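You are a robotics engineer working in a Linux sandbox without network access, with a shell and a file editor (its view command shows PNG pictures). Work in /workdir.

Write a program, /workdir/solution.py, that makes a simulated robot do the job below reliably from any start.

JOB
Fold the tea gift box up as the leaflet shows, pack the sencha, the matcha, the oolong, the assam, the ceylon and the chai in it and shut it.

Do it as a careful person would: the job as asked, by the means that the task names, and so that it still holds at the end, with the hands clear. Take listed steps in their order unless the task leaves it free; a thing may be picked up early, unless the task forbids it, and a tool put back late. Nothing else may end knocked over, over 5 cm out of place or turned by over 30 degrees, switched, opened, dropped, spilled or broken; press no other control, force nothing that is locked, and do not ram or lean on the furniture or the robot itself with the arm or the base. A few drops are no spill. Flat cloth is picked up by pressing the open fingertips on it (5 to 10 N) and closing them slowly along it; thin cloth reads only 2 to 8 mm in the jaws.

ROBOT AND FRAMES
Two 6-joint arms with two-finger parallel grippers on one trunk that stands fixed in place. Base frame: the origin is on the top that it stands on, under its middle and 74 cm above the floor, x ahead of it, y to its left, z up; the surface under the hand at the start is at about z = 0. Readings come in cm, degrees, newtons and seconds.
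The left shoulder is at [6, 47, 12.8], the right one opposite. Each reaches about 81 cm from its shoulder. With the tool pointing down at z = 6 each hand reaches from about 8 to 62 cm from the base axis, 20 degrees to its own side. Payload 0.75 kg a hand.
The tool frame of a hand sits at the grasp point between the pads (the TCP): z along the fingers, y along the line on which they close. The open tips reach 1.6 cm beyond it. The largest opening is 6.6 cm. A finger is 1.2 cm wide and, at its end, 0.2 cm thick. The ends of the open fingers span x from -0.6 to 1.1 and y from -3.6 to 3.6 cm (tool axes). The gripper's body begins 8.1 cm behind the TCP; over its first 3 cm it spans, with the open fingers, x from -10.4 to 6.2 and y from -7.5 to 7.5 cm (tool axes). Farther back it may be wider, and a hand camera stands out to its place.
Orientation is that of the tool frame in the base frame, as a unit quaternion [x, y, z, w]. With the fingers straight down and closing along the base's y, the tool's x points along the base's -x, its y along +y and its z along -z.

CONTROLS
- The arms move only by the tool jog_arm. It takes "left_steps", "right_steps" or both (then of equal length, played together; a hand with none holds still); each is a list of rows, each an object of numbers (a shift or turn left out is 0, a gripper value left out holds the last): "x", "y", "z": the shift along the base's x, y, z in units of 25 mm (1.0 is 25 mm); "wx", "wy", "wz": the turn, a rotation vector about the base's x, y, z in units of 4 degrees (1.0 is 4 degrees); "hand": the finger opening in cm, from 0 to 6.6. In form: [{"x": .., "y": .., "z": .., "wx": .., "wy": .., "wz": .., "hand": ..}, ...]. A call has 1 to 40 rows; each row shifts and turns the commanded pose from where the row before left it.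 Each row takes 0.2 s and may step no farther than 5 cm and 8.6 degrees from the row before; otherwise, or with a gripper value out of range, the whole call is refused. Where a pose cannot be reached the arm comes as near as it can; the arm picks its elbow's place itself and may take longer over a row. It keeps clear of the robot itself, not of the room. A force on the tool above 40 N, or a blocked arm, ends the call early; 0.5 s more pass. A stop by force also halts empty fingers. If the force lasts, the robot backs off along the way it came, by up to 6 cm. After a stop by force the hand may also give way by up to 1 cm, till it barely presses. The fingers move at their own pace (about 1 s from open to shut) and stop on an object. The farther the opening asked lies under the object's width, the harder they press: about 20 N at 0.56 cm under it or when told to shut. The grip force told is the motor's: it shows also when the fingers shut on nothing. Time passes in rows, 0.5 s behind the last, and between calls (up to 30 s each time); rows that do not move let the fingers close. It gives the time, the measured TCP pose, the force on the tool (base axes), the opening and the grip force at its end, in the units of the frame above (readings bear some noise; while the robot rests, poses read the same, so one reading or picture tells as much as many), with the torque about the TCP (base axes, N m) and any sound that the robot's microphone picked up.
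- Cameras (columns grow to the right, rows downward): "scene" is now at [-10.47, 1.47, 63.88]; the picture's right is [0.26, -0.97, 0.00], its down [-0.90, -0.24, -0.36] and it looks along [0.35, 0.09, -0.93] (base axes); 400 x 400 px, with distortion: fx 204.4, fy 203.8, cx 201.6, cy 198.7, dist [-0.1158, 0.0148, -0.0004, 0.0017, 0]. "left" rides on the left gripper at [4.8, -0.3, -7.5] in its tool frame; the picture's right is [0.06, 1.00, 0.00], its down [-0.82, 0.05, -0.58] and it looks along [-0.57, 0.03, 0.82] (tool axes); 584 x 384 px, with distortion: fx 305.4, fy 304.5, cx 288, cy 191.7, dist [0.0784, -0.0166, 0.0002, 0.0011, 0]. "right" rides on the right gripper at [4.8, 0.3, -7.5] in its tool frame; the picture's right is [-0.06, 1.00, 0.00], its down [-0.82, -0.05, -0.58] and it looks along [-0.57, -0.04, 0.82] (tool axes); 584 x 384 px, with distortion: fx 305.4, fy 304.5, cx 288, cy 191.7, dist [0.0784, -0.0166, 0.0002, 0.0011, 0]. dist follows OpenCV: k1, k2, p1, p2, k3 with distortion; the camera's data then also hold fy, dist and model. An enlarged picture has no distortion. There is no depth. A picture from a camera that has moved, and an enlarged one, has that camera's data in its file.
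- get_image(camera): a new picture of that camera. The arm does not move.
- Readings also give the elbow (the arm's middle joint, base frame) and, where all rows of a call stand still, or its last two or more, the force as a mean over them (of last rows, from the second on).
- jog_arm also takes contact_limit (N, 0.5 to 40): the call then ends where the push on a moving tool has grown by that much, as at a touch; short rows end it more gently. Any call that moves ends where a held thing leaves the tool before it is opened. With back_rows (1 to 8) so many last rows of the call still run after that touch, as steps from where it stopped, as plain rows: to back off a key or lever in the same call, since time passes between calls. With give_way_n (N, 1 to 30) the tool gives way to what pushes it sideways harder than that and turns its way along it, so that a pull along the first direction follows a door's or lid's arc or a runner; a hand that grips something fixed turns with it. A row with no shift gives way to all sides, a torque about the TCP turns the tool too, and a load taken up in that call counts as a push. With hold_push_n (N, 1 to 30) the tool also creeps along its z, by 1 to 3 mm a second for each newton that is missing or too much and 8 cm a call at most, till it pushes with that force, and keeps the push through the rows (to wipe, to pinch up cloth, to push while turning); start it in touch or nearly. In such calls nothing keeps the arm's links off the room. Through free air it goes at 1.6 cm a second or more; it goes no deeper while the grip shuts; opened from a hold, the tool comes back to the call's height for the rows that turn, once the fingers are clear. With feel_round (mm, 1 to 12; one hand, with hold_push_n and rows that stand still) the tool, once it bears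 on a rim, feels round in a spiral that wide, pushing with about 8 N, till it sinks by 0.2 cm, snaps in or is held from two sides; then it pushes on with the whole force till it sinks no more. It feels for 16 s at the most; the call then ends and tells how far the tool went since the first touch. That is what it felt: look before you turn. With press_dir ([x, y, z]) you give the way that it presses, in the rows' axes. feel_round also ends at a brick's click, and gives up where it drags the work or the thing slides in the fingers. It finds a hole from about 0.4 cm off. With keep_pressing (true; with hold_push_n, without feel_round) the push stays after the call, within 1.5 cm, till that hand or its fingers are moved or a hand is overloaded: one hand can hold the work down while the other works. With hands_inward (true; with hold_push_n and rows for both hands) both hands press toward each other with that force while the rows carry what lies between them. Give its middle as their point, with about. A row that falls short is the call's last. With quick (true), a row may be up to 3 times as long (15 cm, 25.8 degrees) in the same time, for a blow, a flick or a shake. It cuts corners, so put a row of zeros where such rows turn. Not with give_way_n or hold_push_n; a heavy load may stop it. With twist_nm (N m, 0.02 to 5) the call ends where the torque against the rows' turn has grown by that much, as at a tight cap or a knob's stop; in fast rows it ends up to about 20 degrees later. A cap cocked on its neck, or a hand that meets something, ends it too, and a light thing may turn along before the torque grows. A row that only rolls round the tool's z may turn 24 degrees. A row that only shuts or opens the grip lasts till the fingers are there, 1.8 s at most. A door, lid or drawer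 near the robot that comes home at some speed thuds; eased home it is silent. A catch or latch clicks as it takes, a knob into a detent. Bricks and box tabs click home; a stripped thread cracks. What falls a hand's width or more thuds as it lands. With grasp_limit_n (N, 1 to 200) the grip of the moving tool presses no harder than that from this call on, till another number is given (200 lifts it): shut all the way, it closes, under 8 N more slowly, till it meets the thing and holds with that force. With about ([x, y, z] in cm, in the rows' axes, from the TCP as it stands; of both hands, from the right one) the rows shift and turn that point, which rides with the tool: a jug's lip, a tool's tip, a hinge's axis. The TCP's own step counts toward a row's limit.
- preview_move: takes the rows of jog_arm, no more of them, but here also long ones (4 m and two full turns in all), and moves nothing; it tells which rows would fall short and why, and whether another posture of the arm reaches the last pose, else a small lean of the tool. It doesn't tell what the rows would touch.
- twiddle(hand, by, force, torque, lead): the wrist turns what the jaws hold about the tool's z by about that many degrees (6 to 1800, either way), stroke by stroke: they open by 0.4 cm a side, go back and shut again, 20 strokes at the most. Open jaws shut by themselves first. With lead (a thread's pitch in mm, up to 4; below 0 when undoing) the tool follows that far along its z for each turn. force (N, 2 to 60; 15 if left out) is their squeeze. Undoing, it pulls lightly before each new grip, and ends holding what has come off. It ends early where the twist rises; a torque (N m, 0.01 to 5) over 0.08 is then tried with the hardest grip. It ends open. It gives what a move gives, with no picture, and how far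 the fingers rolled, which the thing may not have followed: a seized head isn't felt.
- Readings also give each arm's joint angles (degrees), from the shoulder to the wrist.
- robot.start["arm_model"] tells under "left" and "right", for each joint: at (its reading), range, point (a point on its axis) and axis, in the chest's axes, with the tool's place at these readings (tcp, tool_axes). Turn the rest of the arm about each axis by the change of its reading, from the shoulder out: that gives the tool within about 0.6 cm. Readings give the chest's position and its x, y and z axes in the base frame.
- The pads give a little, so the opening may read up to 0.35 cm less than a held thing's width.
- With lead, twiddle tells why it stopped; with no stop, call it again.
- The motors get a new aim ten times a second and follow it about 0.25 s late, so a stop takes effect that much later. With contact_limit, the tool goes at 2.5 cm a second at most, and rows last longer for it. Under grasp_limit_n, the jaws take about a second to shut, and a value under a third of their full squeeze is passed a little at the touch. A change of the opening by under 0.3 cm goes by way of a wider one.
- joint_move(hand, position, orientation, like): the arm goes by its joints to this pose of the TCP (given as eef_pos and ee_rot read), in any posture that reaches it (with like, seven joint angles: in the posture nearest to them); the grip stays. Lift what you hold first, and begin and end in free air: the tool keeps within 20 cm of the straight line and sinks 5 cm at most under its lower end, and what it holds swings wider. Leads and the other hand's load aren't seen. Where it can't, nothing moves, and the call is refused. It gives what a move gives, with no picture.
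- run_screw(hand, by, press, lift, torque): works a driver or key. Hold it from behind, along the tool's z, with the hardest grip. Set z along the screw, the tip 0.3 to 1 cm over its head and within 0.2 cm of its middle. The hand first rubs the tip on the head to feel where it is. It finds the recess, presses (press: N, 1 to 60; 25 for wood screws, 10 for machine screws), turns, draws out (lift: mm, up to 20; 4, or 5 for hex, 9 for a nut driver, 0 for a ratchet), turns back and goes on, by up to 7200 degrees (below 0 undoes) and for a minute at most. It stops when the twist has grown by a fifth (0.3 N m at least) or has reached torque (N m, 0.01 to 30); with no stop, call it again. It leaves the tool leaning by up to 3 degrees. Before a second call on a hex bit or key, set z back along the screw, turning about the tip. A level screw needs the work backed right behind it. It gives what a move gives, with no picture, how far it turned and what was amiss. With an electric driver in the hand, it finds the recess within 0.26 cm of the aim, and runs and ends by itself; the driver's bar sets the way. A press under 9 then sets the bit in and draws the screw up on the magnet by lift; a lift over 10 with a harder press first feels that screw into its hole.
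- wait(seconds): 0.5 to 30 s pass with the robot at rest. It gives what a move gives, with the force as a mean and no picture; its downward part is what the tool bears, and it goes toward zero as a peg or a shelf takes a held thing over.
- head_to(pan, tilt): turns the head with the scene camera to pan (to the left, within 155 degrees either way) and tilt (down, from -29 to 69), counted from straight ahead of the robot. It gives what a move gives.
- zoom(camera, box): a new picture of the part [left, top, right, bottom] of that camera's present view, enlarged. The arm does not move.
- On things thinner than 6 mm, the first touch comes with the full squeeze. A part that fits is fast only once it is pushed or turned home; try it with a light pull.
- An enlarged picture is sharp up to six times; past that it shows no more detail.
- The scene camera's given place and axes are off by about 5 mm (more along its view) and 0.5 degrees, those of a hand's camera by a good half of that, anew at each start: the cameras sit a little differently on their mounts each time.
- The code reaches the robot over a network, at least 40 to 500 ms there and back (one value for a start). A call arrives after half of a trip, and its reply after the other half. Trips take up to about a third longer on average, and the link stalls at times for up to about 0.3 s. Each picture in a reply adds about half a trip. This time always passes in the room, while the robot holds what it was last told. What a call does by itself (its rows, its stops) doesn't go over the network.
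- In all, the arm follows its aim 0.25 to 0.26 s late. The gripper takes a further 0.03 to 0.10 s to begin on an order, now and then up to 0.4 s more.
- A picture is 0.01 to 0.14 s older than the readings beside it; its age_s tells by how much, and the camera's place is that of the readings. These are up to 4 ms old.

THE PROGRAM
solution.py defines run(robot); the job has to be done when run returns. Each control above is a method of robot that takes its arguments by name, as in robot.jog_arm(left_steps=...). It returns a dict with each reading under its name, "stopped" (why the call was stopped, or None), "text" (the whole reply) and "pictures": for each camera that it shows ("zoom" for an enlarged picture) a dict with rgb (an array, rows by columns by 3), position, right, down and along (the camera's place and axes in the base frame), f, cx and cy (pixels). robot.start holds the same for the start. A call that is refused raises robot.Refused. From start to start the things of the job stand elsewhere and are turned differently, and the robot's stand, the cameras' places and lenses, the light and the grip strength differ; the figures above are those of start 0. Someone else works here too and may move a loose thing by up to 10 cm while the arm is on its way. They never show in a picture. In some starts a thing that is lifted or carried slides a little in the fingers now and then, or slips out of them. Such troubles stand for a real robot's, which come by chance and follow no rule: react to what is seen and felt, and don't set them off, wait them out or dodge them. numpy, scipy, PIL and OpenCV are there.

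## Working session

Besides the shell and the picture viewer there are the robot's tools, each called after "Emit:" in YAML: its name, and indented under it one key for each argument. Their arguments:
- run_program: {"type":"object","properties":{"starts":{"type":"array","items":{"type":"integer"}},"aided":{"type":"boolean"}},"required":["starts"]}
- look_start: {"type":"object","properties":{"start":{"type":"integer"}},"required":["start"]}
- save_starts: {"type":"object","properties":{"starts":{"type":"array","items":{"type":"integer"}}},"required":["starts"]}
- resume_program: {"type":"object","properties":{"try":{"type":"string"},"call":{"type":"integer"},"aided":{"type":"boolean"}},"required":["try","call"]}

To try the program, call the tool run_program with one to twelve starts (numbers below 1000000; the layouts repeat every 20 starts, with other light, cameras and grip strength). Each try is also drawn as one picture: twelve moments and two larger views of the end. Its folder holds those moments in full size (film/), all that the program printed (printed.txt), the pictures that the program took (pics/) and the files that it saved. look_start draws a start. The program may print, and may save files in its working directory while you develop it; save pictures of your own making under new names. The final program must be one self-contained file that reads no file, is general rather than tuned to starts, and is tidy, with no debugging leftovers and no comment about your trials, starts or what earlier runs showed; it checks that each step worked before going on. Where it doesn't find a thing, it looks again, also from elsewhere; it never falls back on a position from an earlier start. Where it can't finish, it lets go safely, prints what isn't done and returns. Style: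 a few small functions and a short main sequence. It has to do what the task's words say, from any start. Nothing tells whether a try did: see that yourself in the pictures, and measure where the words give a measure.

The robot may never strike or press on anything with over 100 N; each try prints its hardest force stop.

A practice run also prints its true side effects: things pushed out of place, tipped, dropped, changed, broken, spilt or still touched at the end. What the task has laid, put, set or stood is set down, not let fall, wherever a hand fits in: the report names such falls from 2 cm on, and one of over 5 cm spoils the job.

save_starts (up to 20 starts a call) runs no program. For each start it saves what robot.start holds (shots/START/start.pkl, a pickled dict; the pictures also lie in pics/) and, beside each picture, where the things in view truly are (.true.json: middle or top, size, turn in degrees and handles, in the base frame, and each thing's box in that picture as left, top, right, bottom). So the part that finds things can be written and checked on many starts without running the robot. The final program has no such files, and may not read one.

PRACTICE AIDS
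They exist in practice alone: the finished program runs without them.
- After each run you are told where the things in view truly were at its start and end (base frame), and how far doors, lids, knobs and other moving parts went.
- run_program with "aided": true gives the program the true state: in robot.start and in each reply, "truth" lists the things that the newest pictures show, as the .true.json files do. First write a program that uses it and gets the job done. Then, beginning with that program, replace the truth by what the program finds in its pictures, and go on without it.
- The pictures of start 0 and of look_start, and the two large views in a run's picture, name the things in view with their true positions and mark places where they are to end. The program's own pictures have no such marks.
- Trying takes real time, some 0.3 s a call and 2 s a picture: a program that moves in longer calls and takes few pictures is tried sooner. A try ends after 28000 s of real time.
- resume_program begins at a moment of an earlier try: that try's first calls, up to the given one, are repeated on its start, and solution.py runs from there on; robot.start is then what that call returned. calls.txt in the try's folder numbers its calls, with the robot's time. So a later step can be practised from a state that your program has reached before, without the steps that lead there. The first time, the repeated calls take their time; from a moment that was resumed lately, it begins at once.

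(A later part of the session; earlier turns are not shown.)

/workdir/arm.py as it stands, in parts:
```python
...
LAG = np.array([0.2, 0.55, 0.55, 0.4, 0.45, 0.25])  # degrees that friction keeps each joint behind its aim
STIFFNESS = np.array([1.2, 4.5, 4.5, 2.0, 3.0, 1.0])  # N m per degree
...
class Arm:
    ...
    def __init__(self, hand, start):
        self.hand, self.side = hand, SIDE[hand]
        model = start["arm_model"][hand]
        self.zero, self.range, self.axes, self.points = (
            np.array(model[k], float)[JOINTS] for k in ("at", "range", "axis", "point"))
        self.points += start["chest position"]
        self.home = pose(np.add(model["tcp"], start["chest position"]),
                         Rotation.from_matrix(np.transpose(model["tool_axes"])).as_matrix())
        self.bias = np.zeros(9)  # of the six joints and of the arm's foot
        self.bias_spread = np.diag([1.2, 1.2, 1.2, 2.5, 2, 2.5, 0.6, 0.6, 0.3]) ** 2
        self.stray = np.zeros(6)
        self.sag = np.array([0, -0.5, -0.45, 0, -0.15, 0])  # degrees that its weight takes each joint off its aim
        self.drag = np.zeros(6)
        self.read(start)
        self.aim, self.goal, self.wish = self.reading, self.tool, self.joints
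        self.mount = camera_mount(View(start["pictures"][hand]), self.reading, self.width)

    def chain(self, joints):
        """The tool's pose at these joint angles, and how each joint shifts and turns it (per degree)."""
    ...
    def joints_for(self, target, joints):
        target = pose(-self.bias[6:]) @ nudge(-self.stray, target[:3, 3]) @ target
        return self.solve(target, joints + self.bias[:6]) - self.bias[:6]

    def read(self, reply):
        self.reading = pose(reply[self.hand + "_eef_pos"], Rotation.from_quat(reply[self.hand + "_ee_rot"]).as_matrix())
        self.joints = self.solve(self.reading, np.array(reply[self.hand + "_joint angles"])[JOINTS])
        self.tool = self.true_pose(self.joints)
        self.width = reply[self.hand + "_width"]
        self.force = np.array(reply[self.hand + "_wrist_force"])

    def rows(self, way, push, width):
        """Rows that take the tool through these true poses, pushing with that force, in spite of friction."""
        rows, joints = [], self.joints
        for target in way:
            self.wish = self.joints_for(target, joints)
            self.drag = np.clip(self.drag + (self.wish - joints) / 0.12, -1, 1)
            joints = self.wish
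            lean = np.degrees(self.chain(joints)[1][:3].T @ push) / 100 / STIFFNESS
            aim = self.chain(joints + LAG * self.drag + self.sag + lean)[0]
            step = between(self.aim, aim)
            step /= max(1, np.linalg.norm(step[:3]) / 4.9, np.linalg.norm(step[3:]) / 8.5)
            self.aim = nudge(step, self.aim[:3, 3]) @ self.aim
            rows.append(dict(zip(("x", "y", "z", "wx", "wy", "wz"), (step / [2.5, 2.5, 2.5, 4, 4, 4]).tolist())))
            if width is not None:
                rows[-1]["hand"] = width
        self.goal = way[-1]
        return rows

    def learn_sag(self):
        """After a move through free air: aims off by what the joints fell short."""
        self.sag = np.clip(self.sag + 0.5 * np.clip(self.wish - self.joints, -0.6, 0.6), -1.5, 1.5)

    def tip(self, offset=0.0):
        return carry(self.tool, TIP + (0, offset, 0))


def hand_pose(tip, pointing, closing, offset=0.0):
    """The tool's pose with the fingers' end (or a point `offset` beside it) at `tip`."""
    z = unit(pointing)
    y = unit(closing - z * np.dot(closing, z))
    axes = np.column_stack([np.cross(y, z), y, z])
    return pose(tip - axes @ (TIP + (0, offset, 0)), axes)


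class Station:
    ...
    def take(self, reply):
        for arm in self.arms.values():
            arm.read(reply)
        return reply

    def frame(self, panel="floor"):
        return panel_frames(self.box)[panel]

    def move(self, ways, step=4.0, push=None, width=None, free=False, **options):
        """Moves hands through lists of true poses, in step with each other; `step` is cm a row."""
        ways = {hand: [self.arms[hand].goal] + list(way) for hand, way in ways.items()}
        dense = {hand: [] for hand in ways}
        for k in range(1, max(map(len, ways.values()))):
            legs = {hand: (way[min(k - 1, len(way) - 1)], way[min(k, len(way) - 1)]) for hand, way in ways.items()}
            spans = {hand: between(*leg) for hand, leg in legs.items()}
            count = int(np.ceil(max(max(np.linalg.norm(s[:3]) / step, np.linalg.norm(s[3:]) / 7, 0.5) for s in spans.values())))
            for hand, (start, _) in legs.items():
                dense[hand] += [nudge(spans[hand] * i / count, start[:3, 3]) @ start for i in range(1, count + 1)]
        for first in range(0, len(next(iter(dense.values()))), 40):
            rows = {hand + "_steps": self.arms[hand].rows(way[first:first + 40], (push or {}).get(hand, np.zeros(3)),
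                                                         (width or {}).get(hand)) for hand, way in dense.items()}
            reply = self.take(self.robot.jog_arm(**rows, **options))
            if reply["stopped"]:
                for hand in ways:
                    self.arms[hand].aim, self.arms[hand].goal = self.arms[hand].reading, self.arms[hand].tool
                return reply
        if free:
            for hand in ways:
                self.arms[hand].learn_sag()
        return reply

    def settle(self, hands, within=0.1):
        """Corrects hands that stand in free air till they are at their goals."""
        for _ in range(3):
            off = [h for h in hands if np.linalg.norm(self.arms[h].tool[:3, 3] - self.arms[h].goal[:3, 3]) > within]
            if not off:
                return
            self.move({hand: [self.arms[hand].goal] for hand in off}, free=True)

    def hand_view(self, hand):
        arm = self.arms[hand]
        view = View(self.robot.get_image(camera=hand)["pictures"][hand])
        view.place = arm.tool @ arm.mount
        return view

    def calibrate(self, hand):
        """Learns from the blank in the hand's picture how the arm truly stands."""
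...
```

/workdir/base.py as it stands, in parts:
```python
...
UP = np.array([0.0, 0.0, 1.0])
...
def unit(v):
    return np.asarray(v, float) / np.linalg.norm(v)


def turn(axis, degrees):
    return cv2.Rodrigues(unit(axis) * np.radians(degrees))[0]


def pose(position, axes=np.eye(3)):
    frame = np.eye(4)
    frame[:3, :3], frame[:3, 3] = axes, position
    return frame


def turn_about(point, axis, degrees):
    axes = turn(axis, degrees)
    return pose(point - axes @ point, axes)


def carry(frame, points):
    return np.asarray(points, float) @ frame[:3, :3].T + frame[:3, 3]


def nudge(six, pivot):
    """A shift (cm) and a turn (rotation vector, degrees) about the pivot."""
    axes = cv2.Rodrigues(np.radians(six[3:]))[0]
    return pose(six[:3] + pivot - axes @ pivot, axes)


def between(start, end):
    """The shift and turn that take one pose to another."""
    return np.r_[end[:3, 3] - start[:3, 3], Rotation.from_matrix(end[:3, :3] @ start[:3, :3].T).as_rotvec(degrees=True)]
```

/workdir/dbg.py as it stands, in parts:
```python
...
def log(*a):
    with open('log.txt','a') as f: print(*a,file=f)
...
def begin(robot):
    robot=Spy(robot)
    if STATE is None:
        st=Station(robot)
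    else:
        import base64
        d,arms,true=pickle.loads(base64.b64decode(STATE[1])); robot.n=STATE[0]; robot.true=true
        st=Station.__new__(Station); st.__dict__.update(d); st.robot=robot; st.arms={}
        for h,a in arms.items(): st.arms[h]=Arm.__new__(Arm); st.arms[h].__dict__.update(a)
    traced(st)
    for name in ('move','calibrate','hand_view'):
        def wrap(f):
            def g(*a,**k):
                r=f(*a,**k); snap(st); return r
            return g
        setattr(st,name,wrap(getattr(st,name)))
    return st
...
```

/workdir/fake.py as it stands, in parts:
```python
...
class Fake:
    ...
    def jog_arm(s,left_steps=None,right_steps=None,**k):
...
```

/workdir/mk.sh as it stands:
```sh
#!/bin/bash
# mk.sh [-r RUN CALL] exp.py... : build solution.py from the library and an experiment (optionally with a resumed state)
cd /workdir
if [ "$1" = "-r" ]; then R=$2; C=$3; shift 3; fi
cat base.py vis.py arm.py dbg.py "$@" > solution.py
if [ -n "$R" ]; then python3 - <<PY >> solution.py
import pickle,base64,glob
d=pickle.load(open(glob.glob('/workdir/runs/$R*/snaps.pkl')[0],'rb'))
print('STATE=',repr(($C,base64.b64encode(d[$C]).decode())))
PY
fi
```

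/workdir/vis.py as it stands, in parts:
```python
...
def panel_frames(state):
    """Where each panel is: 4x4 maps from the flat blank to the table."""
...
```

```bash
cd /workdir && python3 - <<'EOF'
s=open('arm.py').read()
a=s.index('    def rows(self, way, push, width):'); b=s.index('    def learn_sag(self):')
s=s[:a]+'''    def row(self, target, push):
        """The row that takes the tool to this true pose, pushing with that force, in spite of friction."""
        wish = self.joints_for(target, self.wish)
        lean = np.degrees(self.chain(wish)[1][:3].T @ push) / 100 / STIFFNESS
        self.drag = np.clip(self.drag + (wish + lean - self.wish - self.lean) / 0.12, -1, 1)
        self.wish, self.lean, self.goal, self.push = wish, lean, target, push
        step = between(self.aim, self.chain(wish + lean + LAG * self.drag + self.sag)[0])
        step /= max(1, np.linalg.norm(step[:3]) / 4.9, np.linalg.norm(step[3:]) / 8.5)
        self.aim = nudge(step, self.aim[:3, 3]) @ self.aim
        return dict(zip(("x", "y", "z", "wx", "wy", "wz"), (step / [2.5, 2.5, 2.5, 4, 4, 4]).tolist()))

    def restart(self):
        """Goes on from where the arm stands."""
        self.aim, self.goal, self.wish = self.reading, self.tool, self.joints
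        self.push, self.lean, self.drag = np.zeros(3), np.zeros(6), np.zeros(6)

'''+s[b:]
s=s.replace('''        self.drag = np.zeros(6)
        self.read(start)
        self.aim, self.goal, self.wish = self.reading, self.tool, self.joints
''','''        self.read(start)
        self.restart()
''')
a=s.index('    def move(self, ways'); b=s.index('    def settle(self')
s=s[:a]+'''    def move(self, ways, step=4.0, width=None, free=False, **options):
        """Moves hands in step through lists of true poses, or of (pose, push); `step` is cm a row."""
        ways = {hand: [(self.arms[hand].goal, self.arms[hand].push)]
                + [p if isinstance(p, tuple) else (p, np.zeros(3)) for p in way] for hand, way in ways.items()}
        dense = {hand: [] for hand in ways}
        for k in range(1, max(map(len, ways.values()))):
            legs = {hand: way[min(k - 1, len(way) - 1)] + way[min(k, len(way) - 1)] for hand, way in ways.items()}
            spans = {hand: between(leg[0], leg[2]) for hand, leg in legs.items()}
            count = int(np.ceil(max(max(np.linalg.norm(spans[h][:3]) / step, np.linalg.norm(spans[h][3:]) / 7,
                                        np.linalg.norm(leg[3] - leg[1]) / 7, 0.5) for h, leg in legs.items())))
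            for hand, (start, push, _, end_push) in legs.items():
                dense[hand] += [(nudge(spans[hand] * t, start[:3, 3]) @ start, push + t * (end_push - push))
                                for t in np.arange(1, count + 1) / count]
        for first in range(0, len(next(iter(dense.values()))), 40):
            grip = {hand: {"hand": width[hand]} if hand in (width or {}) else {} for hand in ways}
            rows = {hand + "_steps": [self.arms[hand].row(*p) | grip[hand] for p in way[first:first + 40]]
                    for hand, way in dense.items()}
            reply = self.take(self.robot.jog_arm(**rows, **options))
            if reply["stopped"]:
                for hand in ways:
                    self.arms[hand].restart()
                return reply
        if free:
            for hand in ways:
                self.arms[hand].learn_sag()
        return reply

'''+s[b:]
open('arm.py','w').write(s)
s=open('dbg.py').read()
s=s.replace("st.arms[h].__dict__.update(a)","st.arms[h].__dict__.update({'push':np.zeros(3),'lean':np.zeros(6),**a})")
open('dbg.py','w').write(s)
EOF
cat > e7.py <<'EOF'
def main(st):
    robot=st.robot; L,R=st.arms['left'],st.arms['right']; L.sag=np.array([0.1,-.4,-.45,0,-.15,0])
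    F0=st.frame(); B=F0[:3,:3]
    n=unit([1,1.85,0]); c=np.array([10.5,11.86,0])
    def P(p,tilt=20,n=n):
        t=np.radians(tilt); return F0@hand_pose(np.array(p),-UP*np.cos(t)-n*np.sin(t),n,3.3)
    st.move({'left':[pose([0,0,2])@L.goal,P(c+.4*n+2*UP),P(c+.3*n+UP)]},step=2,free=True)
    log(st.calibrate('left'))
    st.move({'left':[P(c+.3*n+.05*UP),P(c-.6*n+0*UP)]},step=.3)
    p0=carry(np.linalg.inv(F0),L.tip(3.3)); log(p0,(p0-c)@n)
    F=22
    def way(side,ear):
        T=np.linalg.inv(F0)@panel_frames({**st.box,'left side':side,'left back ear':ear})['left back ear']
        return P(carry(T,p0+.2*UP)-.2*UP),-B@T[:3,:3]@n*F
    st.move({'left':[way(0,0),way(6,16)]},step=.25)
    st.move({'left':[way(7,30)]},step=.25)
    st.move({'left':[way(7,45)]},step=.25)
    st.move({'left':[pose(B@n*1.5)@L.goal]},step=.3)
    st.hand_view('left')
EOF
./mk.sh -r 011 11 e7.py
```

```text
(no output)
```

Emit:
resume_program:
  try: "runs/011_start1"
  call: 11
  aided: true

```text
start 1: the program ran to its end; ended at 39 s after 8 calls; force stops 0; side effects: tea box is still touched; picture: runs/019_start1/film.png
truly, at the start (base frame, cm): tea gift box middle [16.7, 9.0, 0.2], turned -87.0 degrees; sencha middle [6.4, 29.3, 1.0], turned -135.0 degrees; tea gift box inside top [16.9, 9.0, 0.3], turned -87.0 degrees; matcha middle [4.8, -11.7, 1.0], turned -106.0 degrees; oolong middle [15.0, 28.7, 1.0], turned -110.0 degrees; assam middle [11.3, -13.6, 1.0], turned -99.0 degrees; ceylon middle [24.8, 28.7, 1.0], turned -88.0 degrees; chai middle [21.3, -14.9, 1.0], turned -101.0 degrees; orange t-shirt middle [41.0, 52.3, 2.2], its own corners (two of the hem, then the upper outer ends) [[38.7, 57.3, 0.3], [41.6, 51.9, 0.2], [34.8, 49.1, 0.1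], [52.5, 56.7, 0.2]], the middle of its top edge [44.5, 47.8, 0.2], 22% lying open; tea gift box left lid wing middle [33.8, 19.3, 0.2], turned to 0.0 degrees (shut 90.0, open 0.0); tea gift box left back ear middle [25.0, 19.9, 0.2], turned to 0.0 degrees (shut 90.0, open 0.0); tea gift box left side middle [16.1, 19.4, 0.2], turned to -0.0 degrees (shut 90.0, open 0.0); tea gift box lid middle [34.0, 9.9, 0.2], turned to 0.0 degrees (shut 90.0, open 0.0); box leaflet middle [52.8, 10.9, 13.4], turned -87.0 degrees; tea gift box lid flap middle [41.9, 10.4, 0.2], turned to -0.1 degrees (shut 90.0, open 0.0); tea gift box back wall middle [25.6, 9.5, 0.2], turned to 0.0 degrees (shut 90.0, open 0.0)
truly, at the end (base frame, cm): tea gift box middle [16.7, 9.0, 0.2], turned -87.0 degrees; sencha middle [6.4, 29.3, 1.0], turned -135.0 degrees; tea gift box inside top [16.8, 9.0, 0.3], turned -87.0 degrees; matcha middle [4.8, -11.7, 1.0], turned -106.0 degrees; oolong middle [15.0, 28.7, 1.0], turned -110.0 degrees; assam middle [11.3, -13.6, 1.0], turned -99.0 degrees; ceylon middle [24.8, 28.7, 1.0], turned -88.0 degrees; chai middle [21.3, -14.9, 1.0], turned -101.0 degrees; tea gift box left back ear middle [24.9, 19.9, 0.8], turned to 15.1 degrees (shut 90.0, open 0.0); tea gift box right side middle [17.2, -1.4, 0.2], turned to 0.1 degrees (shut 90.0, open 0.0); tea gift box front wall middle [7.8, 8.5, 0.2], turned to 0.2 degrees (shut 90.0, open 0.0); tea gift box left lid wing middle [33.8, 19.3, 0.2], turned to -0.0 degrees (shut 90.0, open 0.0); tea gift box back wall middle [25.6, 9.5, 0.2], turned to 0.1 degrees (shut 90.0, open 0.0); tea gift box right front ear middle [8.1, -1.9, 0.2], turned to 0.0 degrees (shut 90.0, open 0.0); tea gift box left side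 middle [16.1, 19.4, 0.2], turned to 0.0 degrees (shut 90.0, open 0.0); tea gift box wall top middle [5.2, 8.4, 0.2], turned to 0.0 degrees (shut 90.0, open 0.0)
truly, parts that move: tea gift box left lid wing turns from 90 (shut) to 0 (open) degrees: 0 at the start, 0 to 0 on the way, -0 at the end; tea gift box left back ear turns from 90 (shut) to 0 (open) degrees: 0 at the start, 0 to 39.1 on the way, 15.1 at the end; tea gift box left side turns from 90 (shut) to 0 (open) degrees: -0 at the start, -0 to 13.1 on the way, 0 at the end; tea gift box lid turns from 90 (shut) to 0 (open) degrees: 0 at the start, 0 to 0 on the way, 0 at the end; tea gift box lid flap turns from 90 (shut) to 0 (open) degrees: -0.1 at the start, -0.1 to -0.1 on the way, -0.1 at the end; tea gift box back wall turns from 90 (shut) to 0 (open) degrees: 0 at the start, 0 to 0.1 on the way, 0.1 at the end; tea gift box right side turns from 90 (shut) to 0 (open) degrees: 0.1 at the start, 0.1 to 0.1 on the way, 0.1 at the end; tea gift box front wall turns from 90 (shut) to 0 (open) degrees: 0.2 at the start, 0.2 to 0.2 on the way, 0.2 at the end
```

```bash
cd /workdir && cat runs/019*/log.txt
```

```text
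#12 24.8  l 9.05,9.36,2.10 e -0.12,-0.03,-0.03 F 1,-1,3 w6.6 | x=16.7 y=9.0 yaw=3
(np.int64(122), np.int64(123))
#14 28.8  l 9.40,8.86,1.18 e 0.66,0.26,0.05 F -4,12,9 w6.6 | x=16.7 y=9.0 yaw=3
[10.78 11.64  0.05] -0.06047658071652962
#15 31.9  l 9.19,8.67,2.71 e 0.08,-0.08,-0.05 F 10,15,-2 w6.6 | x=16.7 y=9.0 yaw=3 LBE=13 LS=8
#16 33.9  l 8.78,8.38,3.97 e 0.13,-0.23,0.16 F 11,14,2 w6.6 | x=16.7 y=9.0 yaw=3 LBE=25 LS=12
#17 35.8  l 8.06,8.12,5.01 e 0.14,-0.37,0.29 F 12,7,6 w6.6 | x=16.7 y=9.0 yaw=3 LBE=39 LS=13
#18 38.0  l 8.69,10.16,4.60 e 0.06,0.35,-0.12 F 4,-5,-2 w6.6 | x=16.7 y=9.0 yaw=3 LBE=15
```

```bash
cd /workdir && cat > e7.py <<'EOF'
def main(st):
    robot=st.robot; L,R=st.arms['left'],st.arms['right']
    F0=st.frame(); B=F0[:3,:3]
    def P(p,tilt=35,n=np.array([0,1.,0])):
        t=np.radians(tilt); return F0@hand_pose(np.array(p),-UP*np.cos(t)-n*np.sin(t),n,3.3)
    st.move({'left':[P([8.6,13.2,2]),P([8.6,13,.6])]},step=1.5,free=True)
    st.move({'left':[P([8.6,12.8,.15]),P([8.6,11.4,.15])]},step=.3)
    st.hand_view('left')
    st.move({'left':[P([8.4,11.2,.4]),P([3,11.2,.4])]},step=.5)
    def at(th,r=3.2,tilt=35):
        t=np.radians(th); e=np.array([0,np.cos(t),np.sin(t)]); nn=np.array([0,-np.sin(t),np.cos(t)])
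        return P(np.array([3,8.15,.15])+r*e-.15*nn,tilt)
    last=10
    for th in (60,90,120,140):
        st.move({'left':[at(a) for a in range(last,th+1,10)]},step=.6)
        last=th-50
        st.move({'left':[at(a) for a in range(th,last-1,-10)]},step=.6)
    st.hand_view('left')
EOF
./mk.sh -r 019 19 e7.py
```

```text
(no output)
```

Emit:
resume_program:
  try: "runs/019_start1"
  call: 19
  aided: true

```text
start 1: the program ran to its end; ended at 68 s after 13 calls; force stops 0; side effects: tea box is still touched; tea box left back ear is still touched; picture: runs/020_start1/film.png
truly, at the start (base frame, cm): tea gift box middle [16.7, 9.0, 0.2], turned -87.0 degrees; sencha middle [6.4, 29.3, 1.0], turned -135.0 degrees; tea gift box inside top [16.9, 9.0, 0.3], turned -87.0 degrees; matcha middle [4.8, -11.7, 1.0], turned -106.0 degrees; oolong middle [15.0, 28.7, 1.0], turned -110.0 degrees; assam middle [11.3, -13.6, 1.0], turned -99.0 degrees; ceylon middle [24.8, 28.7, 1.0], turned -88.0 degrees; chai middle [21.3, -14.9, 1.0], turned -101.0 degrees; orange t-shirt middle [41.0, 52.3, 2.2], its own corners (two of the hem, then the upper outer ends) [[38.7, 57.3, 0.3], [41.6, 51.9, 0.2], [34.8, 49.1, 0.1], [52.5, 56.7, 0.2]], the middle of its top edge [44.5, 47.8, 0.2], 22% lying open; tea gift box left lid wing middle [33.8, 19.3, 0.2], turned to 0.0 degrees (shut 90.0, open 0.0); tea gift box left back ear middle [25.0, 19.9, 0.2], turned to 0.0 degrees (shut 90.0, open 0.0); tea gift box left side middle [16.1, 19.4, 0.2], turned to -0.0 degrees (shut 90.0, open 0.0); tea gift box lid middle [34.0, 9.9, 0.2], turned to 0.0 degrees (shut 90.0, open 0.0); box leaflet middle [52.8, 10.9, 13.4], turned -87.0 degrees; tea gift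 box lid flap middle [41.9, 10.4, 0.2], turned to -0.1 degrees (shut 90.0, open 0.0); tea gift box back wall middle [25.6, 9.5, 0.2], turned to 0.0 degrees (shut 90.0, open 0.0)
truly, at the end (base frame, cm): tea gift box middle [16.5, 9.5, 0.5], turned -85.0 degrees; sencha middle [6.4, 29.3, 1.0], turned -135.0 degrees; tea gift box inside top [16.6, 9.5, 0.7], turned -85.0 degrees; matcha middle [4.8, -11.7, 1.0], turned -106.0 degrees; oolong middle [15.0, 28.7, 1.0], turned -110.0 degrees; assam middle [11.3, -13.6, 1.0], turned -99.0 degrees; chai middle [21.3, -14.9, 1.0], turned -101.0 degrees; tea gift box right side middle [17.3, -0.9, 0.2], turned to 2.8 degrees (shut 90.0, open 0.0); tea gift box left side middle [15.6, 19.8, 0.5], turned to -13.0 degrees (shut 90.0, open 0.0); tea gift box front wall middle [7.6, 8.7, 0.6], turned to 0.3 degrees (shut 90.0, open 0.0); tea gift box back wall middle [25.4, 10.2, 0.5], turned to 0.0 degrees (shut 90.0, open 0.0); tea gift box right front ear middle [8.2, -1.6, 0.2], turned to 0.1 degrees (shut 90.0, open 0.0); tea gift box wall top middle [5.0, 8.5, 0.6], turned to 0.0 degrees (shut 90.0, open 0.0); tea gift box right back ear middle [26.2, -0.1, 0.2], turned to 0.1 degrees (shut 90.0, open 0.0); tea gift box inner wall middle [2.5, 8.3, 0.6], turned to 0.0 degrees (shut 90.0, open 0.0); tea gift box left front ear middle [6.5, 19.0, 0.5], turned to 0.1 degrees (shut 90.0, open 0.0)
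truly, parts that move: tea gift box left lid wing turns from 90 (shut) to 0 (open) degrees: 0 at the start, 0 to 0 on the way, -0 at the end; tea gift box left back ear turns from 90 (shut) to 0 (open) degrees: 0 at the start, 0 to 172 on the way, 121.9 at the end; tea gift box left side turns from 90 (shut) to 0 (open) degrees: -0 at the start, -22.6 to 13.1 on the way, -13 at the end; tea gift box lid turns from 90 (shut) to 0 (open) degrees: 0 at the start, 0 to 0 on the way, 0 at the end; tea gift box lid flap turns from 90 (shut) to 0 (open) degrees: -0.1 at the start, -0.1 to -0.1 on the way, -0.1 at the end; tea gift box back wall turns from 90 (shut) to 0 (open) degrees: 0 at the start, 0 to 0.2 on the way, 0 at the end; tea gift box right side turns from 90 (shut) to 0 (open) degrees: 0.1 at the start, 0.1 to 4.8 on the way, 2.8 at the end; tea gift box front wall turns from 90 (shut) to 0 (open) degrees: 0.2 at the start, 0.2 to 0.3 on the way, 0.3 at the end
```

```bash
cd /workdir && cat runs/020*/log.txt
```

```text
#20 40.8  l 8.72,10.36,2.47 e 0.12,0.06,-0.03 F 1,0,2 w6.6 | x=16.7 y=9.0 yaw=3 LBE=15
#21 43.4  l 8.95,8.86,1.96 e 0.35,0.17,-0.08 F -3,7,2 w6.6 | x=16.7 y=9.0 yaw=3 LBE=20 LS=2
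#23 47.5  l 3.63,8.35,2.71 e 0.63,-0.15,0.42 F 5,-3,1 w6.6 | x=16.6 y=9.0 yaw=3 LBE=172
#24 49.6  l 3.02,7.15,4.82 e 0.02,-0.02,0.08 F -1,2,-4 w6.6 | x=16.6 y=9.0 yaw=3 LBE=145
#25 51.8  l 3.04,8.51,2.70 e 0.04,-0.11,0.25 F -1,4,11 w6.6 | x=16.6 y=9.0 yaw=3 LBE=172
#26 54.5  l 3.06,5.52,5.21 e 0.06,-0.07,-0.03 F -1,4,1 w6.6 | x=16.6 y=9.0 yaw=3 LBE=141
#27 56.8  l 3.10,7.90,4.20 e 0.10,-0.09,0.22 F -0,-1,2 w6.6 | x=16.6 y=9.0 yaw=3 LBE=151
#28 59.6  l 2.93,3.65,4.96 e -0.07,-0.33,0.07 F -2,3,1 w6.6 | x=16.6 y=9.0 yaw=3 LBE=132
#29 61.9  l 2.74,5.52,6.20 e -0.26,-1.16,1.20 F 3,-21,2 w6.4 | x=16.5 y=9.5 yaw=5 LBE=123 RS=5 LS=-23
#30 64.6  l 3.13,2.86,4.31 e 0.13,-0.23,0.09 F -2,5,1 w6.6 | x=16.5 y=9.5 yaw=5 RS=1 LBE=116
#31 66.8  l 2.81,4.94,5.80 e -0.19,-0.65,0.55 F 4,-15,-2 w6.5 | x=16.5 y=9.5 yaw=5 RS=3 LBE=122 LS=-13
```

```bash
cd /workdir
cat > e7.py <<'EOF'
def main(st):
    robot=st.robot; L,R=st.arms['left'],st.arms['right']; L.sag=np.array([0.1,-.4,-.45,0,-.15,0])
    F0=st.frame(); B=F0[:3,:3]
    n=unit([1,1.85,0]); c=np.array([10.5,11.86,0])
    def P(p,tilt=20,n=n):
        t=np.radians(tilt); return F0@hand_pose(np.array(p),-UP*np.cos(t)-n*np.sin(t),n,3.3)
    st.move({'left':[pose([0,0,2])@L.goal,P(c+.4*n+2*UP),P(c+.3*n+UP)]},step=2,free=True)
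    log(st.calibrate('left'))
    st.move({'left':[P(c+.3*n+.05*UP),P(c-.6*n+0*UP)]},step=.3)
    p0=carry(np.linalg.inv(F0),L.tip(3.3)); log(p0,(p0-c)@n)
    F=22
    def way(side,ear):
        T=np.linalg.inv(F0)@panel_frames({**st.box,'left side':side,'left back ear':ear})['left back ear']
        return P(carry(T,p0+.2*UP)-.2*UP),-B@T[:3,:3]@n*F
    st.move({'left':[way(0,0),way(9,15),way(17,21)]},step=.25)
    st.move({'left':[way(30,22)]},step=.25)
    st.move({'left':[way(45,23)]},step=.25)
    st.move({'left':[pose(B@[.5,1.5,1])@L.goal]},step=.5)
    if robot.seen.get('left side',0)<6: return
    Y=np.array([0,1.,0])
    def at(th,r=3.2,tilt=35):
        t=np.radians(th); e=np.array([0,np.cos(t),np.sin(t)]); nn=np.array([0,-np.sin(t),np.cos(t)])
        return P(np.array([0,8.15,.15])+r*e-.15*nn,tilt,Y)
    st.move({'left':[P([9,14,4]),P([0,13.5,2],35,Y),P([0,13,.3],35,Y)]},step=1.5)
    last=10
    for th in (60,90,120,140):
        st.move({'left':[at(a) for a in range(last,th+1,10)]},step=.6)
        last=max(10,th-60)
        st.move({'left':[at(a) for a in range(th,last-1,-10)]},step=.8)
    st.hand_view('left')
EOF
./mk.sh -r 011 11 e7.py
```

```text
(no output)
```

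Emit:
resume_program:
  try: "runs/011_start1"
  call: 11
  aided: true

```text
start 1: the program ran to its end; ended at 39 s after 7 calls; force stops 0; side effects: tea box is still touched; picture: runs/021_start1/film.png
truly, at the start (base frame, cm): tea gift box middle [16.7, 9.0, 0.2], turned -87.0 degrees; sencha middle [6.4, 29.3, 1.0], turned -135.0 degrees; tea gift box inside top [16.9, 9.0, 0.3], turned -87.0 degrees; matcha middle [4.8, -11.7, 1.0], turned -106.0 degrees; oolong middle [15.0, 28.7, 1.0], turned -110.0 degrees; assam middle [11.3, -13.6, 1.0], turned -99.0 degrees; ceylon middle [24.8, 28.7, 1.0], turned -88.0 degrees; chai middle [21.3, -14.9, 1.0], turned -101.0 degrees; orange t-shirt middle [41.0, 52.3, 2.2], its own corners (two of the hem, then the upper outer ends) [[38.7, 57.3, 0.3], [41.6, 51.9, 0.2], [34.8, 49.1, 0.1], [52.5, 56.7, 0.2]], the middle of its top edge [44.5, 47.8, 0.2], 22% lying open; tea gift box left lid wing middle [33.8, 19.3, 0.2], turned to 0.0 degrees (shut 90.0, open 0.0); tea gift box left back ear middle [25.0, 19.9, 0.2], turned to 0.0 degrees (shut 90.0, open 0.0); tea gift box left side middle [16.1, 19.4, 0.2], turned to -0.0 degrees (shut 90.0, open 0.0); tea gift box lid middle [34.0, 9.9, 0.2], turned to 0.0 degrees (shut 90.0, open 0.0); box leaflet middle [52.8, 10.9, 13.4], turned -87.0 degrees; tea gift box lid flap middle [41.9, 10.4, 0.2], turned to -0.1 degrees (shut 90.0, open 0.0); tea gift box back wall middle [25.6, 9.5, 0.2], turned to 0.0 degrees (shut 90.0, open 0.0)
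truly, at the end (base frame, cm): tea gift box middle [16.7, 9.0, 0.2], turned -87.0 degrees; sencha middle [6.4, 29.3, 1.0], turned -135.0 degrees; tea gift box inside top [16.8, 9.0, 0.3], turned -87.0 degrees; matcha middle [4.8, -11.7, 1.0], turned -106.0 degrees; oolong middle [15.0, 28.7, 1.0], turned -110.0 degrees; assam middle [11.3, -13.6, 1.0], turned -99.0 degrees; ceylon middle [24.8, 28.7, 1.0], turned -88.0 degrees; chai middle [21.3, -14.9, 1.0], turned -101.0 degrees; tea gift box right side middle [17.2, -1.4, 0.2], turned to 0.1 degrees (shut 90.0, open 0.0); tea gift box left back ear middle [25.0, 19.8, 0.4], turned to 4.8 degrees (shut 90.0, open 0.0); tea gift box front wall middle [7.8, 8.5, 0.2], turned to 0.2 degrees (shut 90.0, open 0.0); tea gift box left lid wing middle [33.8, 19.3, 0.2], turned to -0.0 degrees (shut 90.0, open 0.0); tea gift box back wall middle [25.6, 9.5, 0.2], turned to 0.1 degrees (shut 90.0, open 0.0); tea gift box right front ear middle [8.0, -1.9, 0.2], turned to 0.0 degrees (shut 90.0, open 0.0); tea gift box wall top middle [5.2, 8.4, 0.2], turned to 0.0 degrees (shut 90.0, open 0.0); tea gift box right back ear middle [26.1, -0.9, 0.2], turned to 0.1 degrees (shut 90.0, open 0.0)
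truly, parts that move: tea gift box left lid wing turns from 90 (shut) to 0 (open) degrees: 0 at the start, 0 to 0 on the way, -0 at the end; tea gift box left back ear turns from 90 (shut) to 0 (open) degrees: 0 at the start, 0 to 19 on the way, 4.8 at the end; tea gift box left side turns from 90 (shut) to 0 (open) degrees: -0 at the start, -0 to 15.8 on the way, 0.5 at the end; tea gift box lid turns from 90 (shut) to 0 (open) degrees: 0 at the start, 0 to 0 on the way, 0 at the end; tea gift box lid flap turns from 90 (shut) to 0 (open) degrees: -0.1 at the start, -0.1 to -0.1 on the way, -0.1 at the end; tea gift box back wall turns from 90 (shut) to 0 (open) degrees: 0 at the start, 0 to 0.1 on the way, 0.1 at the end; tea gift box right side turns from 90 (shut) to 0 (open) degrees: 0.1 at the start, 0.1 to 0.1 on the way, 0.1 at the end; tea gift box front wall turns from 90 (shut) to 0 (open) degrees: 0.2 at the start, 0.2 to 0.2 on the way, 0.2 at the end
```

```bash
cd /workdir && cat runs/021*/log.txt
```

```text
#12 25.0  l 9.10,9.37,2.10 e -0.07,-0.03,-0.03 F 1,-1,3 w6.6 | x=16.7 y=9.0 yaw=3
(np.int64(122), np.int64(124))
#14 29.1  l 9.39,8.86,1.14 e 0.65,0.26,0.01 F -5,12,9 w6.6 | x=16.7 y=9.0 yaw=3
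[10.78 11.64  0.03] -0.05878087119881846
#15 33.0  l 9.02,8.41,3.49 e 0.04,0.14,-0.22 F 9,15,1 w6.6 | x=16.7 y=9.0 yaw=3 LBE=19 LS=13
#16 34.8  l 9.03,8.34,3.48 e 0.08,0.77,-0.86 F 8,20,6 w6.6 | x=16.7 y=9.0 yaw=3 LBE=19 LS=14
#17 36.8  l 9.11,8.20,3.47 e 0.19,1.60,-1.37 F 6,22,6 w6.6 | x=16.7 y=9.0 yaw=3 LBE=18 LS=16
#18 38.6  l 9.53,8.47,5.64 e 0.11,0.37,-0.20 F 0,-2,-4 w6.6 | x=16.7 y=9.0 yaw=3 LBE=5
```

```bash
cd /workdir && cat > e7.py <<'EOF'
def main(st):
    robot=st.robot; L,R=st.arms['left'],st.arms['right']; L.sag=np.array([0.1,-.4,-.45,0,-.15,0]); R.sag=np.array([0.,-.7,-.45,0,-.15,0])
    F0=st.frame(); B=F0[:3,:3]; Y=np.array([0,1.,0])
    def P(p,tilt=20,n=Y):
        t=np.radians(tilt); return F0@hand_pose(np.array(p),-UP*np.cos(t)-n*np.sin(t),n,3.3)
    def H(x,y,z):
        A=turn([1,0,0],30)@turn(UP,90); return F0@hand_pose(np.array([x,y,z]),A@-UP,A@[0,1,0])
    st.move({'right':[H(0,-3,2),H(0,-9,2),H(0,-9,.4),(H(0,-9,.4),-18*UP)]},step=1.5)
    st.move({'left':[P([0,11.9,0])]},step=.3)
    p0=carry(np.linalg.inv(F0),L.tip(3.3)); log(p0)
    def way(th,F=14):
        T=turn_about([0,-8.15,.15],[1,0,0],th); return P(carry(T,p0)),B@T[:3,:3]@[0,-F,min(th/10,2)]
    st.move({'left':[way(0),way(4),way(12)]},step=.4)
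    st.move({'left':[way(20),way(27),way(34)]},step=.8)
    st.move({'left':[pose(B@[0,2,1])@L.goal,P([0,13.5,9])]},step=1)
    st.move({'left':[P([0,13.5,2],35),P([0,13,.3],35),P([0,11.3,.3],35)]},step=1.5)
    st.move({'right':[H(0,-9,2),H(0,-3,3),H(0,-3,.4),(H(0,-3,.4),-18*UP)]},step=1.5)
    def at(th,r=3.2,tilt=35):
        t=np.radians(th); e=np.array([0,np.cos(t),np.sin(t)]); nn=np.array([0,-np.sin(t),np.cos(t)])
        return P(np.array([0,8.15,.15])+r*e-.15*nn,tilt,Y)
    last=10
    for th in (60,90,120,140):
        st.move({'left':[at(a) for a in range(last,th+1,10)]},step=.6)
        last=max(10,th-60)
        st.move({'left':[at(a) for a in range(th,last-1,-10)]},step=.8)
    st.hand_view('left')
EOF
./mk.sh -r 011 11 e7.py
```

```text
(no output)
```

Emit:
resume_program:
  try: "runs/011_start1"
  call: 11
  aided: true

```text
start 1: the program ran to its end; ended at 66 s after 16 calls; force stops 1, the hardest at 46 N; side effects: tea box is still touched; picture: runs/022_start1/film.png
truly, at the start (base frame, cm): tea gift box middle [16.7, 9.0, 0.2], turned -87.0 degrees; sencha middle [6.4, 29.3, 1.0], turned -135.0 degrees; tea gift box inside top [16.9, 9.0, 0.3], turned -87.0 degrees; matcha middle [4.8, -11.7, 1.0], turned -106.0 degrees; oolong middle [15.0, 28.7, 1.0], turned -110.0 degrees; assam middle [11.3, -13.6, 1.0], turned -99.0 degrees; ceylon middle [24.8, 28.7, 1.0], turned -88.0 degrees; chai middle [21.3, -14.9, 1.0], turned -101.0 degrees; orange t-shirt middle [41.0, 52.3, 2.2], its own corners (two of the hem, then the upper outer ends) [[38.7, 57.3, 0.3], [41.6, 51.9, 0.2], [34.8, 49.1, 0.1], [52.5, 56.7, 0.2]], the middle of its top edge [44.5, 47.8, 0.2], 22% lying open; tea gift box left lid wing middle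 [33.8, 19.3, 0.2], turned to 0.0 degrees (shut 90.0, open 0.0); tea gift box left back ear middle [25.0, 19.9, 0.2], turned to 0.0 degrees (shut 90.0, open 0.0); tea gift box left side middle [16.1, 19.4, 0.2], turned to -0.0 degrees (shut 90.0, open 0.0); tea gift box lid middle [34.0, 9.9, 0.2], turned to 0.0 degrees (shut 90.0, open 0.0); box leaflet middle [52.8, 10.9, 13.4], turned -87.0 degrees; tea gift box lid flap middle [41.9, 10.4, 0.2], turned to -0.1 degrees (shut 90.0, open 0.0); tea gift box back wall middle [25.6, 9.5, 0.2], turned to 0.0 degrees (shut 90.0, open 0.0)
truly, at the end (base frame, cm): tea gift box middle [16.8, 8.8, 0.2], turned -87.0 degrees; sencha middle [6.4, 29.3, 1.0], turned -135.0 degrees; tea gift box inside top [16.9, 8.8, 0.3], turned -87.0 degrees; matcha middle [4.8, -11.7, 1.0], turned -106.0 degrees; oolong middle [15.0, 28.7, 1.0], turned -110.0 degrees; assam middle [11.3, -13.6, 1.0], turned -99.0 degrees; ceylon middle [24.8, 28.7, 1.0], turned -88.0 degrees; chai middle [21.3, -14.9, 1.0], turned -101.0 degrees; tea gift box right side middle [17.3, -1.6, 0.2], turned to 0.0 degrees (shut 90.0, open 0.0); tea gift box left side middle [16.2, 19.2, 0.2], turned to 0.0 degrees (shut 90.0, open 0.0); tea gift box front wall middle [7.8, 8.3, 0.2], turned to 0.4 degrees (shut 90.0, open 0.0); tea gift box back wall middle [25.7, 9.3, 0.2], turned to 0.0 degrees (shut 90.0, open 0.0); tea gift box right front ear middle [8.2, -2.1, 0.2], turned to 0.1 degrees (shut 90.0, open 0.0); tea gift box left back ear middle [25.0, 19.7, 0.2], turned to 0.7 degrees (shut 90.0, open 0.0); tea gift box wall top middle [5.3, 8.2, 0.2], turned to 0.0 degrees (shut 90.0, open 0.0); tea gift box right back ear middle [26.2, -1.1, 0.2],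 turned to 0.2 degrees (shut 90.0, open 0.0)
truly, parts that move: tea gift box left lid wing turns from 90 (shut) to 0 (open) degrees: 0 at the start, 0 to 0 on the way, 0 at the end; tea gift box left back ear turns from 90 (shut) to 0 (open) degrees: 0 at the start, 0 to 0.8 on the way, 0.7 at the end; tea gift box left side turns from 90 (shut) to 0 (open) degrees: -0 at the start, -0.1 to -0 on the way, 0 at the end; tea gift box lid turns from 90 (shut) to 0 (open) degrees: 0 at the start, 0 to 0 on the way, 0 at the end; tea gift box lid flap turns from 90 (shut) to 0 (open) degrees: -0.1 at the start, -0.1 to -0.1 on the way, -0.1 at the end; tea gift box back wall turns from 90 (shut) to 0 (open) degrees: 0 at the start, 0 to 0.1 on the way, 0 at the end; tea gift box right side turns from 90 (shut) to 0 (open) degrees: 0.1 at the start, -0 to 0.1 on the way, 0 at the end; tea gift box front wall turns from 90 (shut) to 0 (open) degrees: 0.2 at the start, 0.2 to 0.4 on the way, 0.4 at the end
```

```bash
cd /workdir && cat runs/022*/log.txt
```

```text
#12 25.9  r 0.03,-9.06,0.45 e 0.03,-0.06,0.05 F 1,1,28 w0.0 | x=16.7 y=9.0 yaw=3
#13 27.5  l 0.08,9.24,0.98 e 0.08,0.44,-0.15 F -4,18,13 w6.6 | x=16.7 y=9.0 yaw=3
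[ 0.06 12.36 -0.12]
#14 31.3  l -0.24,7.93,6.00 e -0.30,-0.93,0.72 F 0,-0,-4 w6.6 | x=16.7 y=9.0 yaw=3
#15 34.7  l -0.41,5.54,12.35 e -0.47,-0.36,-0.18 F -0,6,-2 w6.6 | x=16.7 y=9.0 yaw=3
#16 37.2  l -0.07,10.32,10.22 e -0.07,-0.08,0.09 F 1,-5,1 w6.6 | x=16.7 y=9.0 yaw=3
  STOP stopped in row 9 (left hand): the force on the tool passed its limit at 46 N (the readings are from after the stop); the commanded pose is now the mea
#17 40.3  l 0.17,9.72,1.95 e 0.00,0.00,0.00 F -2,5,5 w6.6 | x=16.7 y=8.9 yaw=3 LBE=1
#18 43.8  r 0.09,-2.86,0.52 e 0.09,0.14,0.12 F 1,1,3 w0.0 | x=16.7 y=8.9 yaw=3 LBE=1
#19 46.5  l 0.08,6.87,5.13 e 0.08,-0.30,0.39 F -2,3,-2 w6.6 | x=16.8 y=8.8 yaw=3 LBE=1
#20 48.6  l 0.15,8.45,2.73 e 0.15,-0.18,0.28 F 1,-1,2 w6.6 | x=16.8 y=8.8 yaw=3 LBE=1
#21 51.4  l 0.10,5.25,5.58 e 0.10,-0.34,0.34 F -1,5,-1 w6.6 | x=16.8 y=8.8 yaw=3 LBE=1
#22 53.9  l 0.14,8.01,3.79 e 0.14,-0.28,0.28 F 1,-1,2 w6.6 | x=16.8 y=8.8 yaw=3 LBE=1
#23 57.0  l 0.18,3.55,5.15 e 0.18,-0.43,0.27 F -1,5,2 w6.6 | x=16.8 y=8.8 yaw=3 LBE=1
#24 59.5  l 0.31,6.81,5.18 e 0.31,-0.37,0.44 F 3,-5,-2 w6.6 | x=16.8 y=8.8 yaw=3 LBE=1
#25 62.4  l 0.19,2.74,4.44 e 0.19,-0.35,0.22 F -1,4,2 w6.6 | x=16.8 y=8.8 yaw=3 LBE=1
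#26 64.8  l -0.09,5.93,5.49 e -0.09,-0.22,0.33 F 1,-6,-2 w6.6 | x=16.8 y=8.8 yaw=3 LBE=1
```

```bash
cd /workdir && python3 - <<'EOF'
s=open('e7.py').read()
a=s.index("    st.move({'left':[way(0),way(4)")
s=s[:a]+'''    for th in (0,1,2,3,5,8,12,16,20,27,34):
        st.move({'left':[way(th)]},step=.3 if th<6 else .6)
        t=[t for t in robot.last['truth'] if t['name']=='tea gift box']; log(th,t[0]['centre'] if t else '')
        if th>0 and L.force[1]<4: break
'''
open('e8.py','w').write(s)
EOF
./mk.sh -r 011 11 e8.py
```

```text
(no output)
```

Emit:
resume_program:
  try: "runs/011_start1"
  call: 11
  aided: true

```text
start 1: the program ran to its end; ended at 36 s after 8 calls; force stops 0; side effects: tea box right side is still touched; picture: runs/023_start1/film.png
truly, at the start (base frame, cm): tea gift box middle [16.7, 9.0, 0.2], turned -87.0 degrees; sencha middle [6.4, 29.3, 1.0], turned -135.0 degrees; tea gift box inside top [16.9, 9.0, 0.3], turned -87.0 degrees; matcha middle [4.8, -11.7, 1.0], turned -106.0 degrees; oolong middle [15.0, 28.7, 1.0], turned -110.0 degrees; assam middle [11.3, -13.6, 1.0], turned -99.0 degrees; ceylon middle [24.8, 28.7, 1.0], turned -88.0 degrees; chai middle [21.3, -14.9, 1.0], turned -101.0 degrees; orange t-shirt middle [41.0, 52.3, 2.2], its own corners (two of the hem, then the upper outer ends) [[38.7, 57.3, 0.3], [41.6, 51.9, 0.2], [34.8, 49.1, 0.1], [52.5, 56.7, 0.2]], the middle of its top edge [44.5, 47.8, 0.2], 22% lying open; tea gift box left lid wing middle [33.8, 19.3, 0.2], turned to 0.0 degrees (shut 90.0, open 0.0); tea gift box left back ear middle [25.0, 19.9, 0.2], turned to 0.0 degrees (shut 90.0, open 0.0); tea gift box left side middle [16.1, 19.4, 0.2], turned to -0.0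 degrees (shut 90.0, open 0.0); tea gift box lid middle [34.0, 9.9, 0.2], turned to 0.0 degrees (shut 90.0, open 0.0); box leaflet middle [52.8, 10.9, 13.4], turned -87.0 degrees; tea gift box lid flap middle [41.9, 10.4, 0.2], turned to -0.1 degrees (shut 90.0, open 0.0); tea gift box back wall middle [25.6, 9.5, 0.2], turned to 0.0 degrees (shut 90.0, open 0.0)
truly, at the end (base frame, cm): tea gift box middle [16.7, 8.9, 0.2], turned -87.0 degrees; sencha middle [6.4, 29.3, 1.0], turned -135.0 degrees; tea gift box inside top [16.9, 8.9, 0.3], turned -87.0 degrees; matcha middle [4.8, -11.7, 1.0], turned -106.0 degrees; oolong middle [15.0, 28.7, 1.0], turned -110.0 degrees; assam middle [11.3, -13.6, 1.0], turned -99.0 degrees; ceylon middle [24.8, 28.7, 1.0], turned -88.0 degrees; chai middle [21.3, -14.9, 1.0], turned -101.0 degrees; tea gift box right side middle [17.3, -1.5, 0.1], turned to -0.0 degrees (shut 90.0, open 0.0); tea gift box left side middle [16.2, 19.3, 0.2], turned to -0.1 degrees (shut 90.0, open 0.0); tea gift box right front ear middle [8.1, -1.9, 0.2], turned to 0.1 degrees (shut 90.0, open 0.0); tea gift box right back ear middle [26.1, -1.0, 0.2], turned to 0.2 degrees (shut 90.0, open 0.0); tea gift box left back ear middle [25.1, 19.8, 0.2], turned to 0.0 degrees (shut 90.0, open 0.0); tea gift box left front ear middle [7.0, 18.8, 0.2], turned to -0.0 degrees (shut 90.0, open 0.0); tea gift box front wall middle [7.8, 8.5, 0.2], turned to 0.2 degrees (shut 90.0, open 0.0); tea gift box back wall middle [25.7, 9.4, 0.2], turned to 0.1 degrees (shut 90.0, open 0.0)
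truly, parts that move: tea gift box left lid wing turns from 90 (shut) to 0 (open) degrees: 0 at the start, 0 to 0 on the way, 0 at the end; tea gift box left back ear turns from 90 (shut) to 0 (open) degrees: 0 at the start, 0 to 0 on the way, 0 at the end; tea gift box left side turns from 90 (shut) to 0 (open) degrees: -0 at the start, -0.1 to 9.3 on the way, -0.1 at the end; tea gift box lid turns from 90 (shut) to 0 (open) degrees: 0 at the start, 0 to 0 on the way, 0 at the end; tea gift box lid flap turns from 90 (shut) to 0 (open) degrees: -0.1 at the start, -0.1 to -0.1 on the way, -0.1 at the end; tea gift box back wall turns from 90 (shut) to 0 (open) degrees: 0 at the start, 0 to 0.1 on the way, 0.1 at the end; tea gift box right side turns from 90 (shut) to 0 (open) degrees: 0.1 at the start, -0 to 3.1 on the way, -0 at the end; tea gift box front wall turns from 90 (shut) to 0 (open) degrees: 0.2 at the start, 0.2 to 0.2 on the way, 0.2 at the end
```

```bash
cd /workdir && cat runs/023*/log.txt
```

```text
#12 25.9  r 0.03,-9.06,0.45 e 0.03,-0.06,0.05 F 1,1,28 w0.0 | x=16.7 y=9.0 yaw=3
#13 27.5  l 0.08,9.24,0.98 e 0.08,0.44,-0.15 F -4,18,13 w6.6 | x=16.7 y=9.0 yaw=3
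[ 0.06 12.36 -0.12]
#14 28.9  l 0.13,9.19,1.04 e 0.07,-0.07,0.02 F 1,13,-3 w6.6 | x=16.7 y=9.0 yaw=3
0 [16.7, 9.0, 0.2]
#15 30.2  l 0.09,9.19,1.43 e 0.03,-0.06,0.06 F 1,11,-7 w6.6 | x=16.7 y=8.9 yaw=3 LS=5
1 [16.7, 8.9, 0.2]
#16 31.6  l 0.10,9.15,1.74 e 0.04,-0.10,0.01 F 0,9,-7 w6.6 | x=16.7 y=8.9 yaw=3 LS=7
2 [16.7, 8.9, 0.2]
#17 33.0  l 0.10,9.15,2.08 e 0.04,-0.10,-0.00 F 1,9,-7 w6.6 | x=16.7 y=8.9 yaw=3 RS=1 LS=8
3 [16.7, 8.9, 0.3]
#18 34.6  l 0.09,9.09,2.88 e 0.03,-0.11,0.08 F 2,11,-6 w6.6 | x=16.7 y=8.9 yaw=3 RS=3 LS=9
5 [16.7, 8.9, 0.6]
#19 36.0  l -0.08,8.09,4.58 e -0.14,-1.01,0.71 F 1,0,-5 w6.6 | x=16.7 y=8.9 yaw=3
8 [16.7, 8.9, 0.2]
```

```bash
cd /workdir
cat > e8.py <<'EOF'
def main(st):
    robot=st.robot; L,R=st.arms['left'],st.arms['right']; L.sag=np.array([0.1,-.4,-.45,0,-.15,0])
    F0=st.frame(); B=F0[:3,:3]; Y=np.array([0,1.,0])
    def P(p,tilt=20,roll=0):
        A=turn(UP,-roll)@turn([0,1,0],roll)@turn([1,0,0],-tilt); return F0@hand_pose(np.array(p),A@-UP,A@Y,3.3)
    for tilt,roll,z in ((8,0,-.1),(11,0,-.1),(14,0,-.1),(10,4,-.1),(11,0,-.3)):
        log('tilt',tilt,roll,z)
        st.move({'left':[P([0,13,1.],tilt,roll),P([0,12.85,.8],tilt,roll),P([0,12.75,z/2],tilt,roll),P([0,11.7,z],tilt,roll)]},step=.5)
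        log(carry(np.linalg.inv(F0),L.tip(3.3)))
        if robot.seen.get('left side',0)>2: break
EOF
./mk.sh -r 011 11 e8.py
```

```text
(no output)
```

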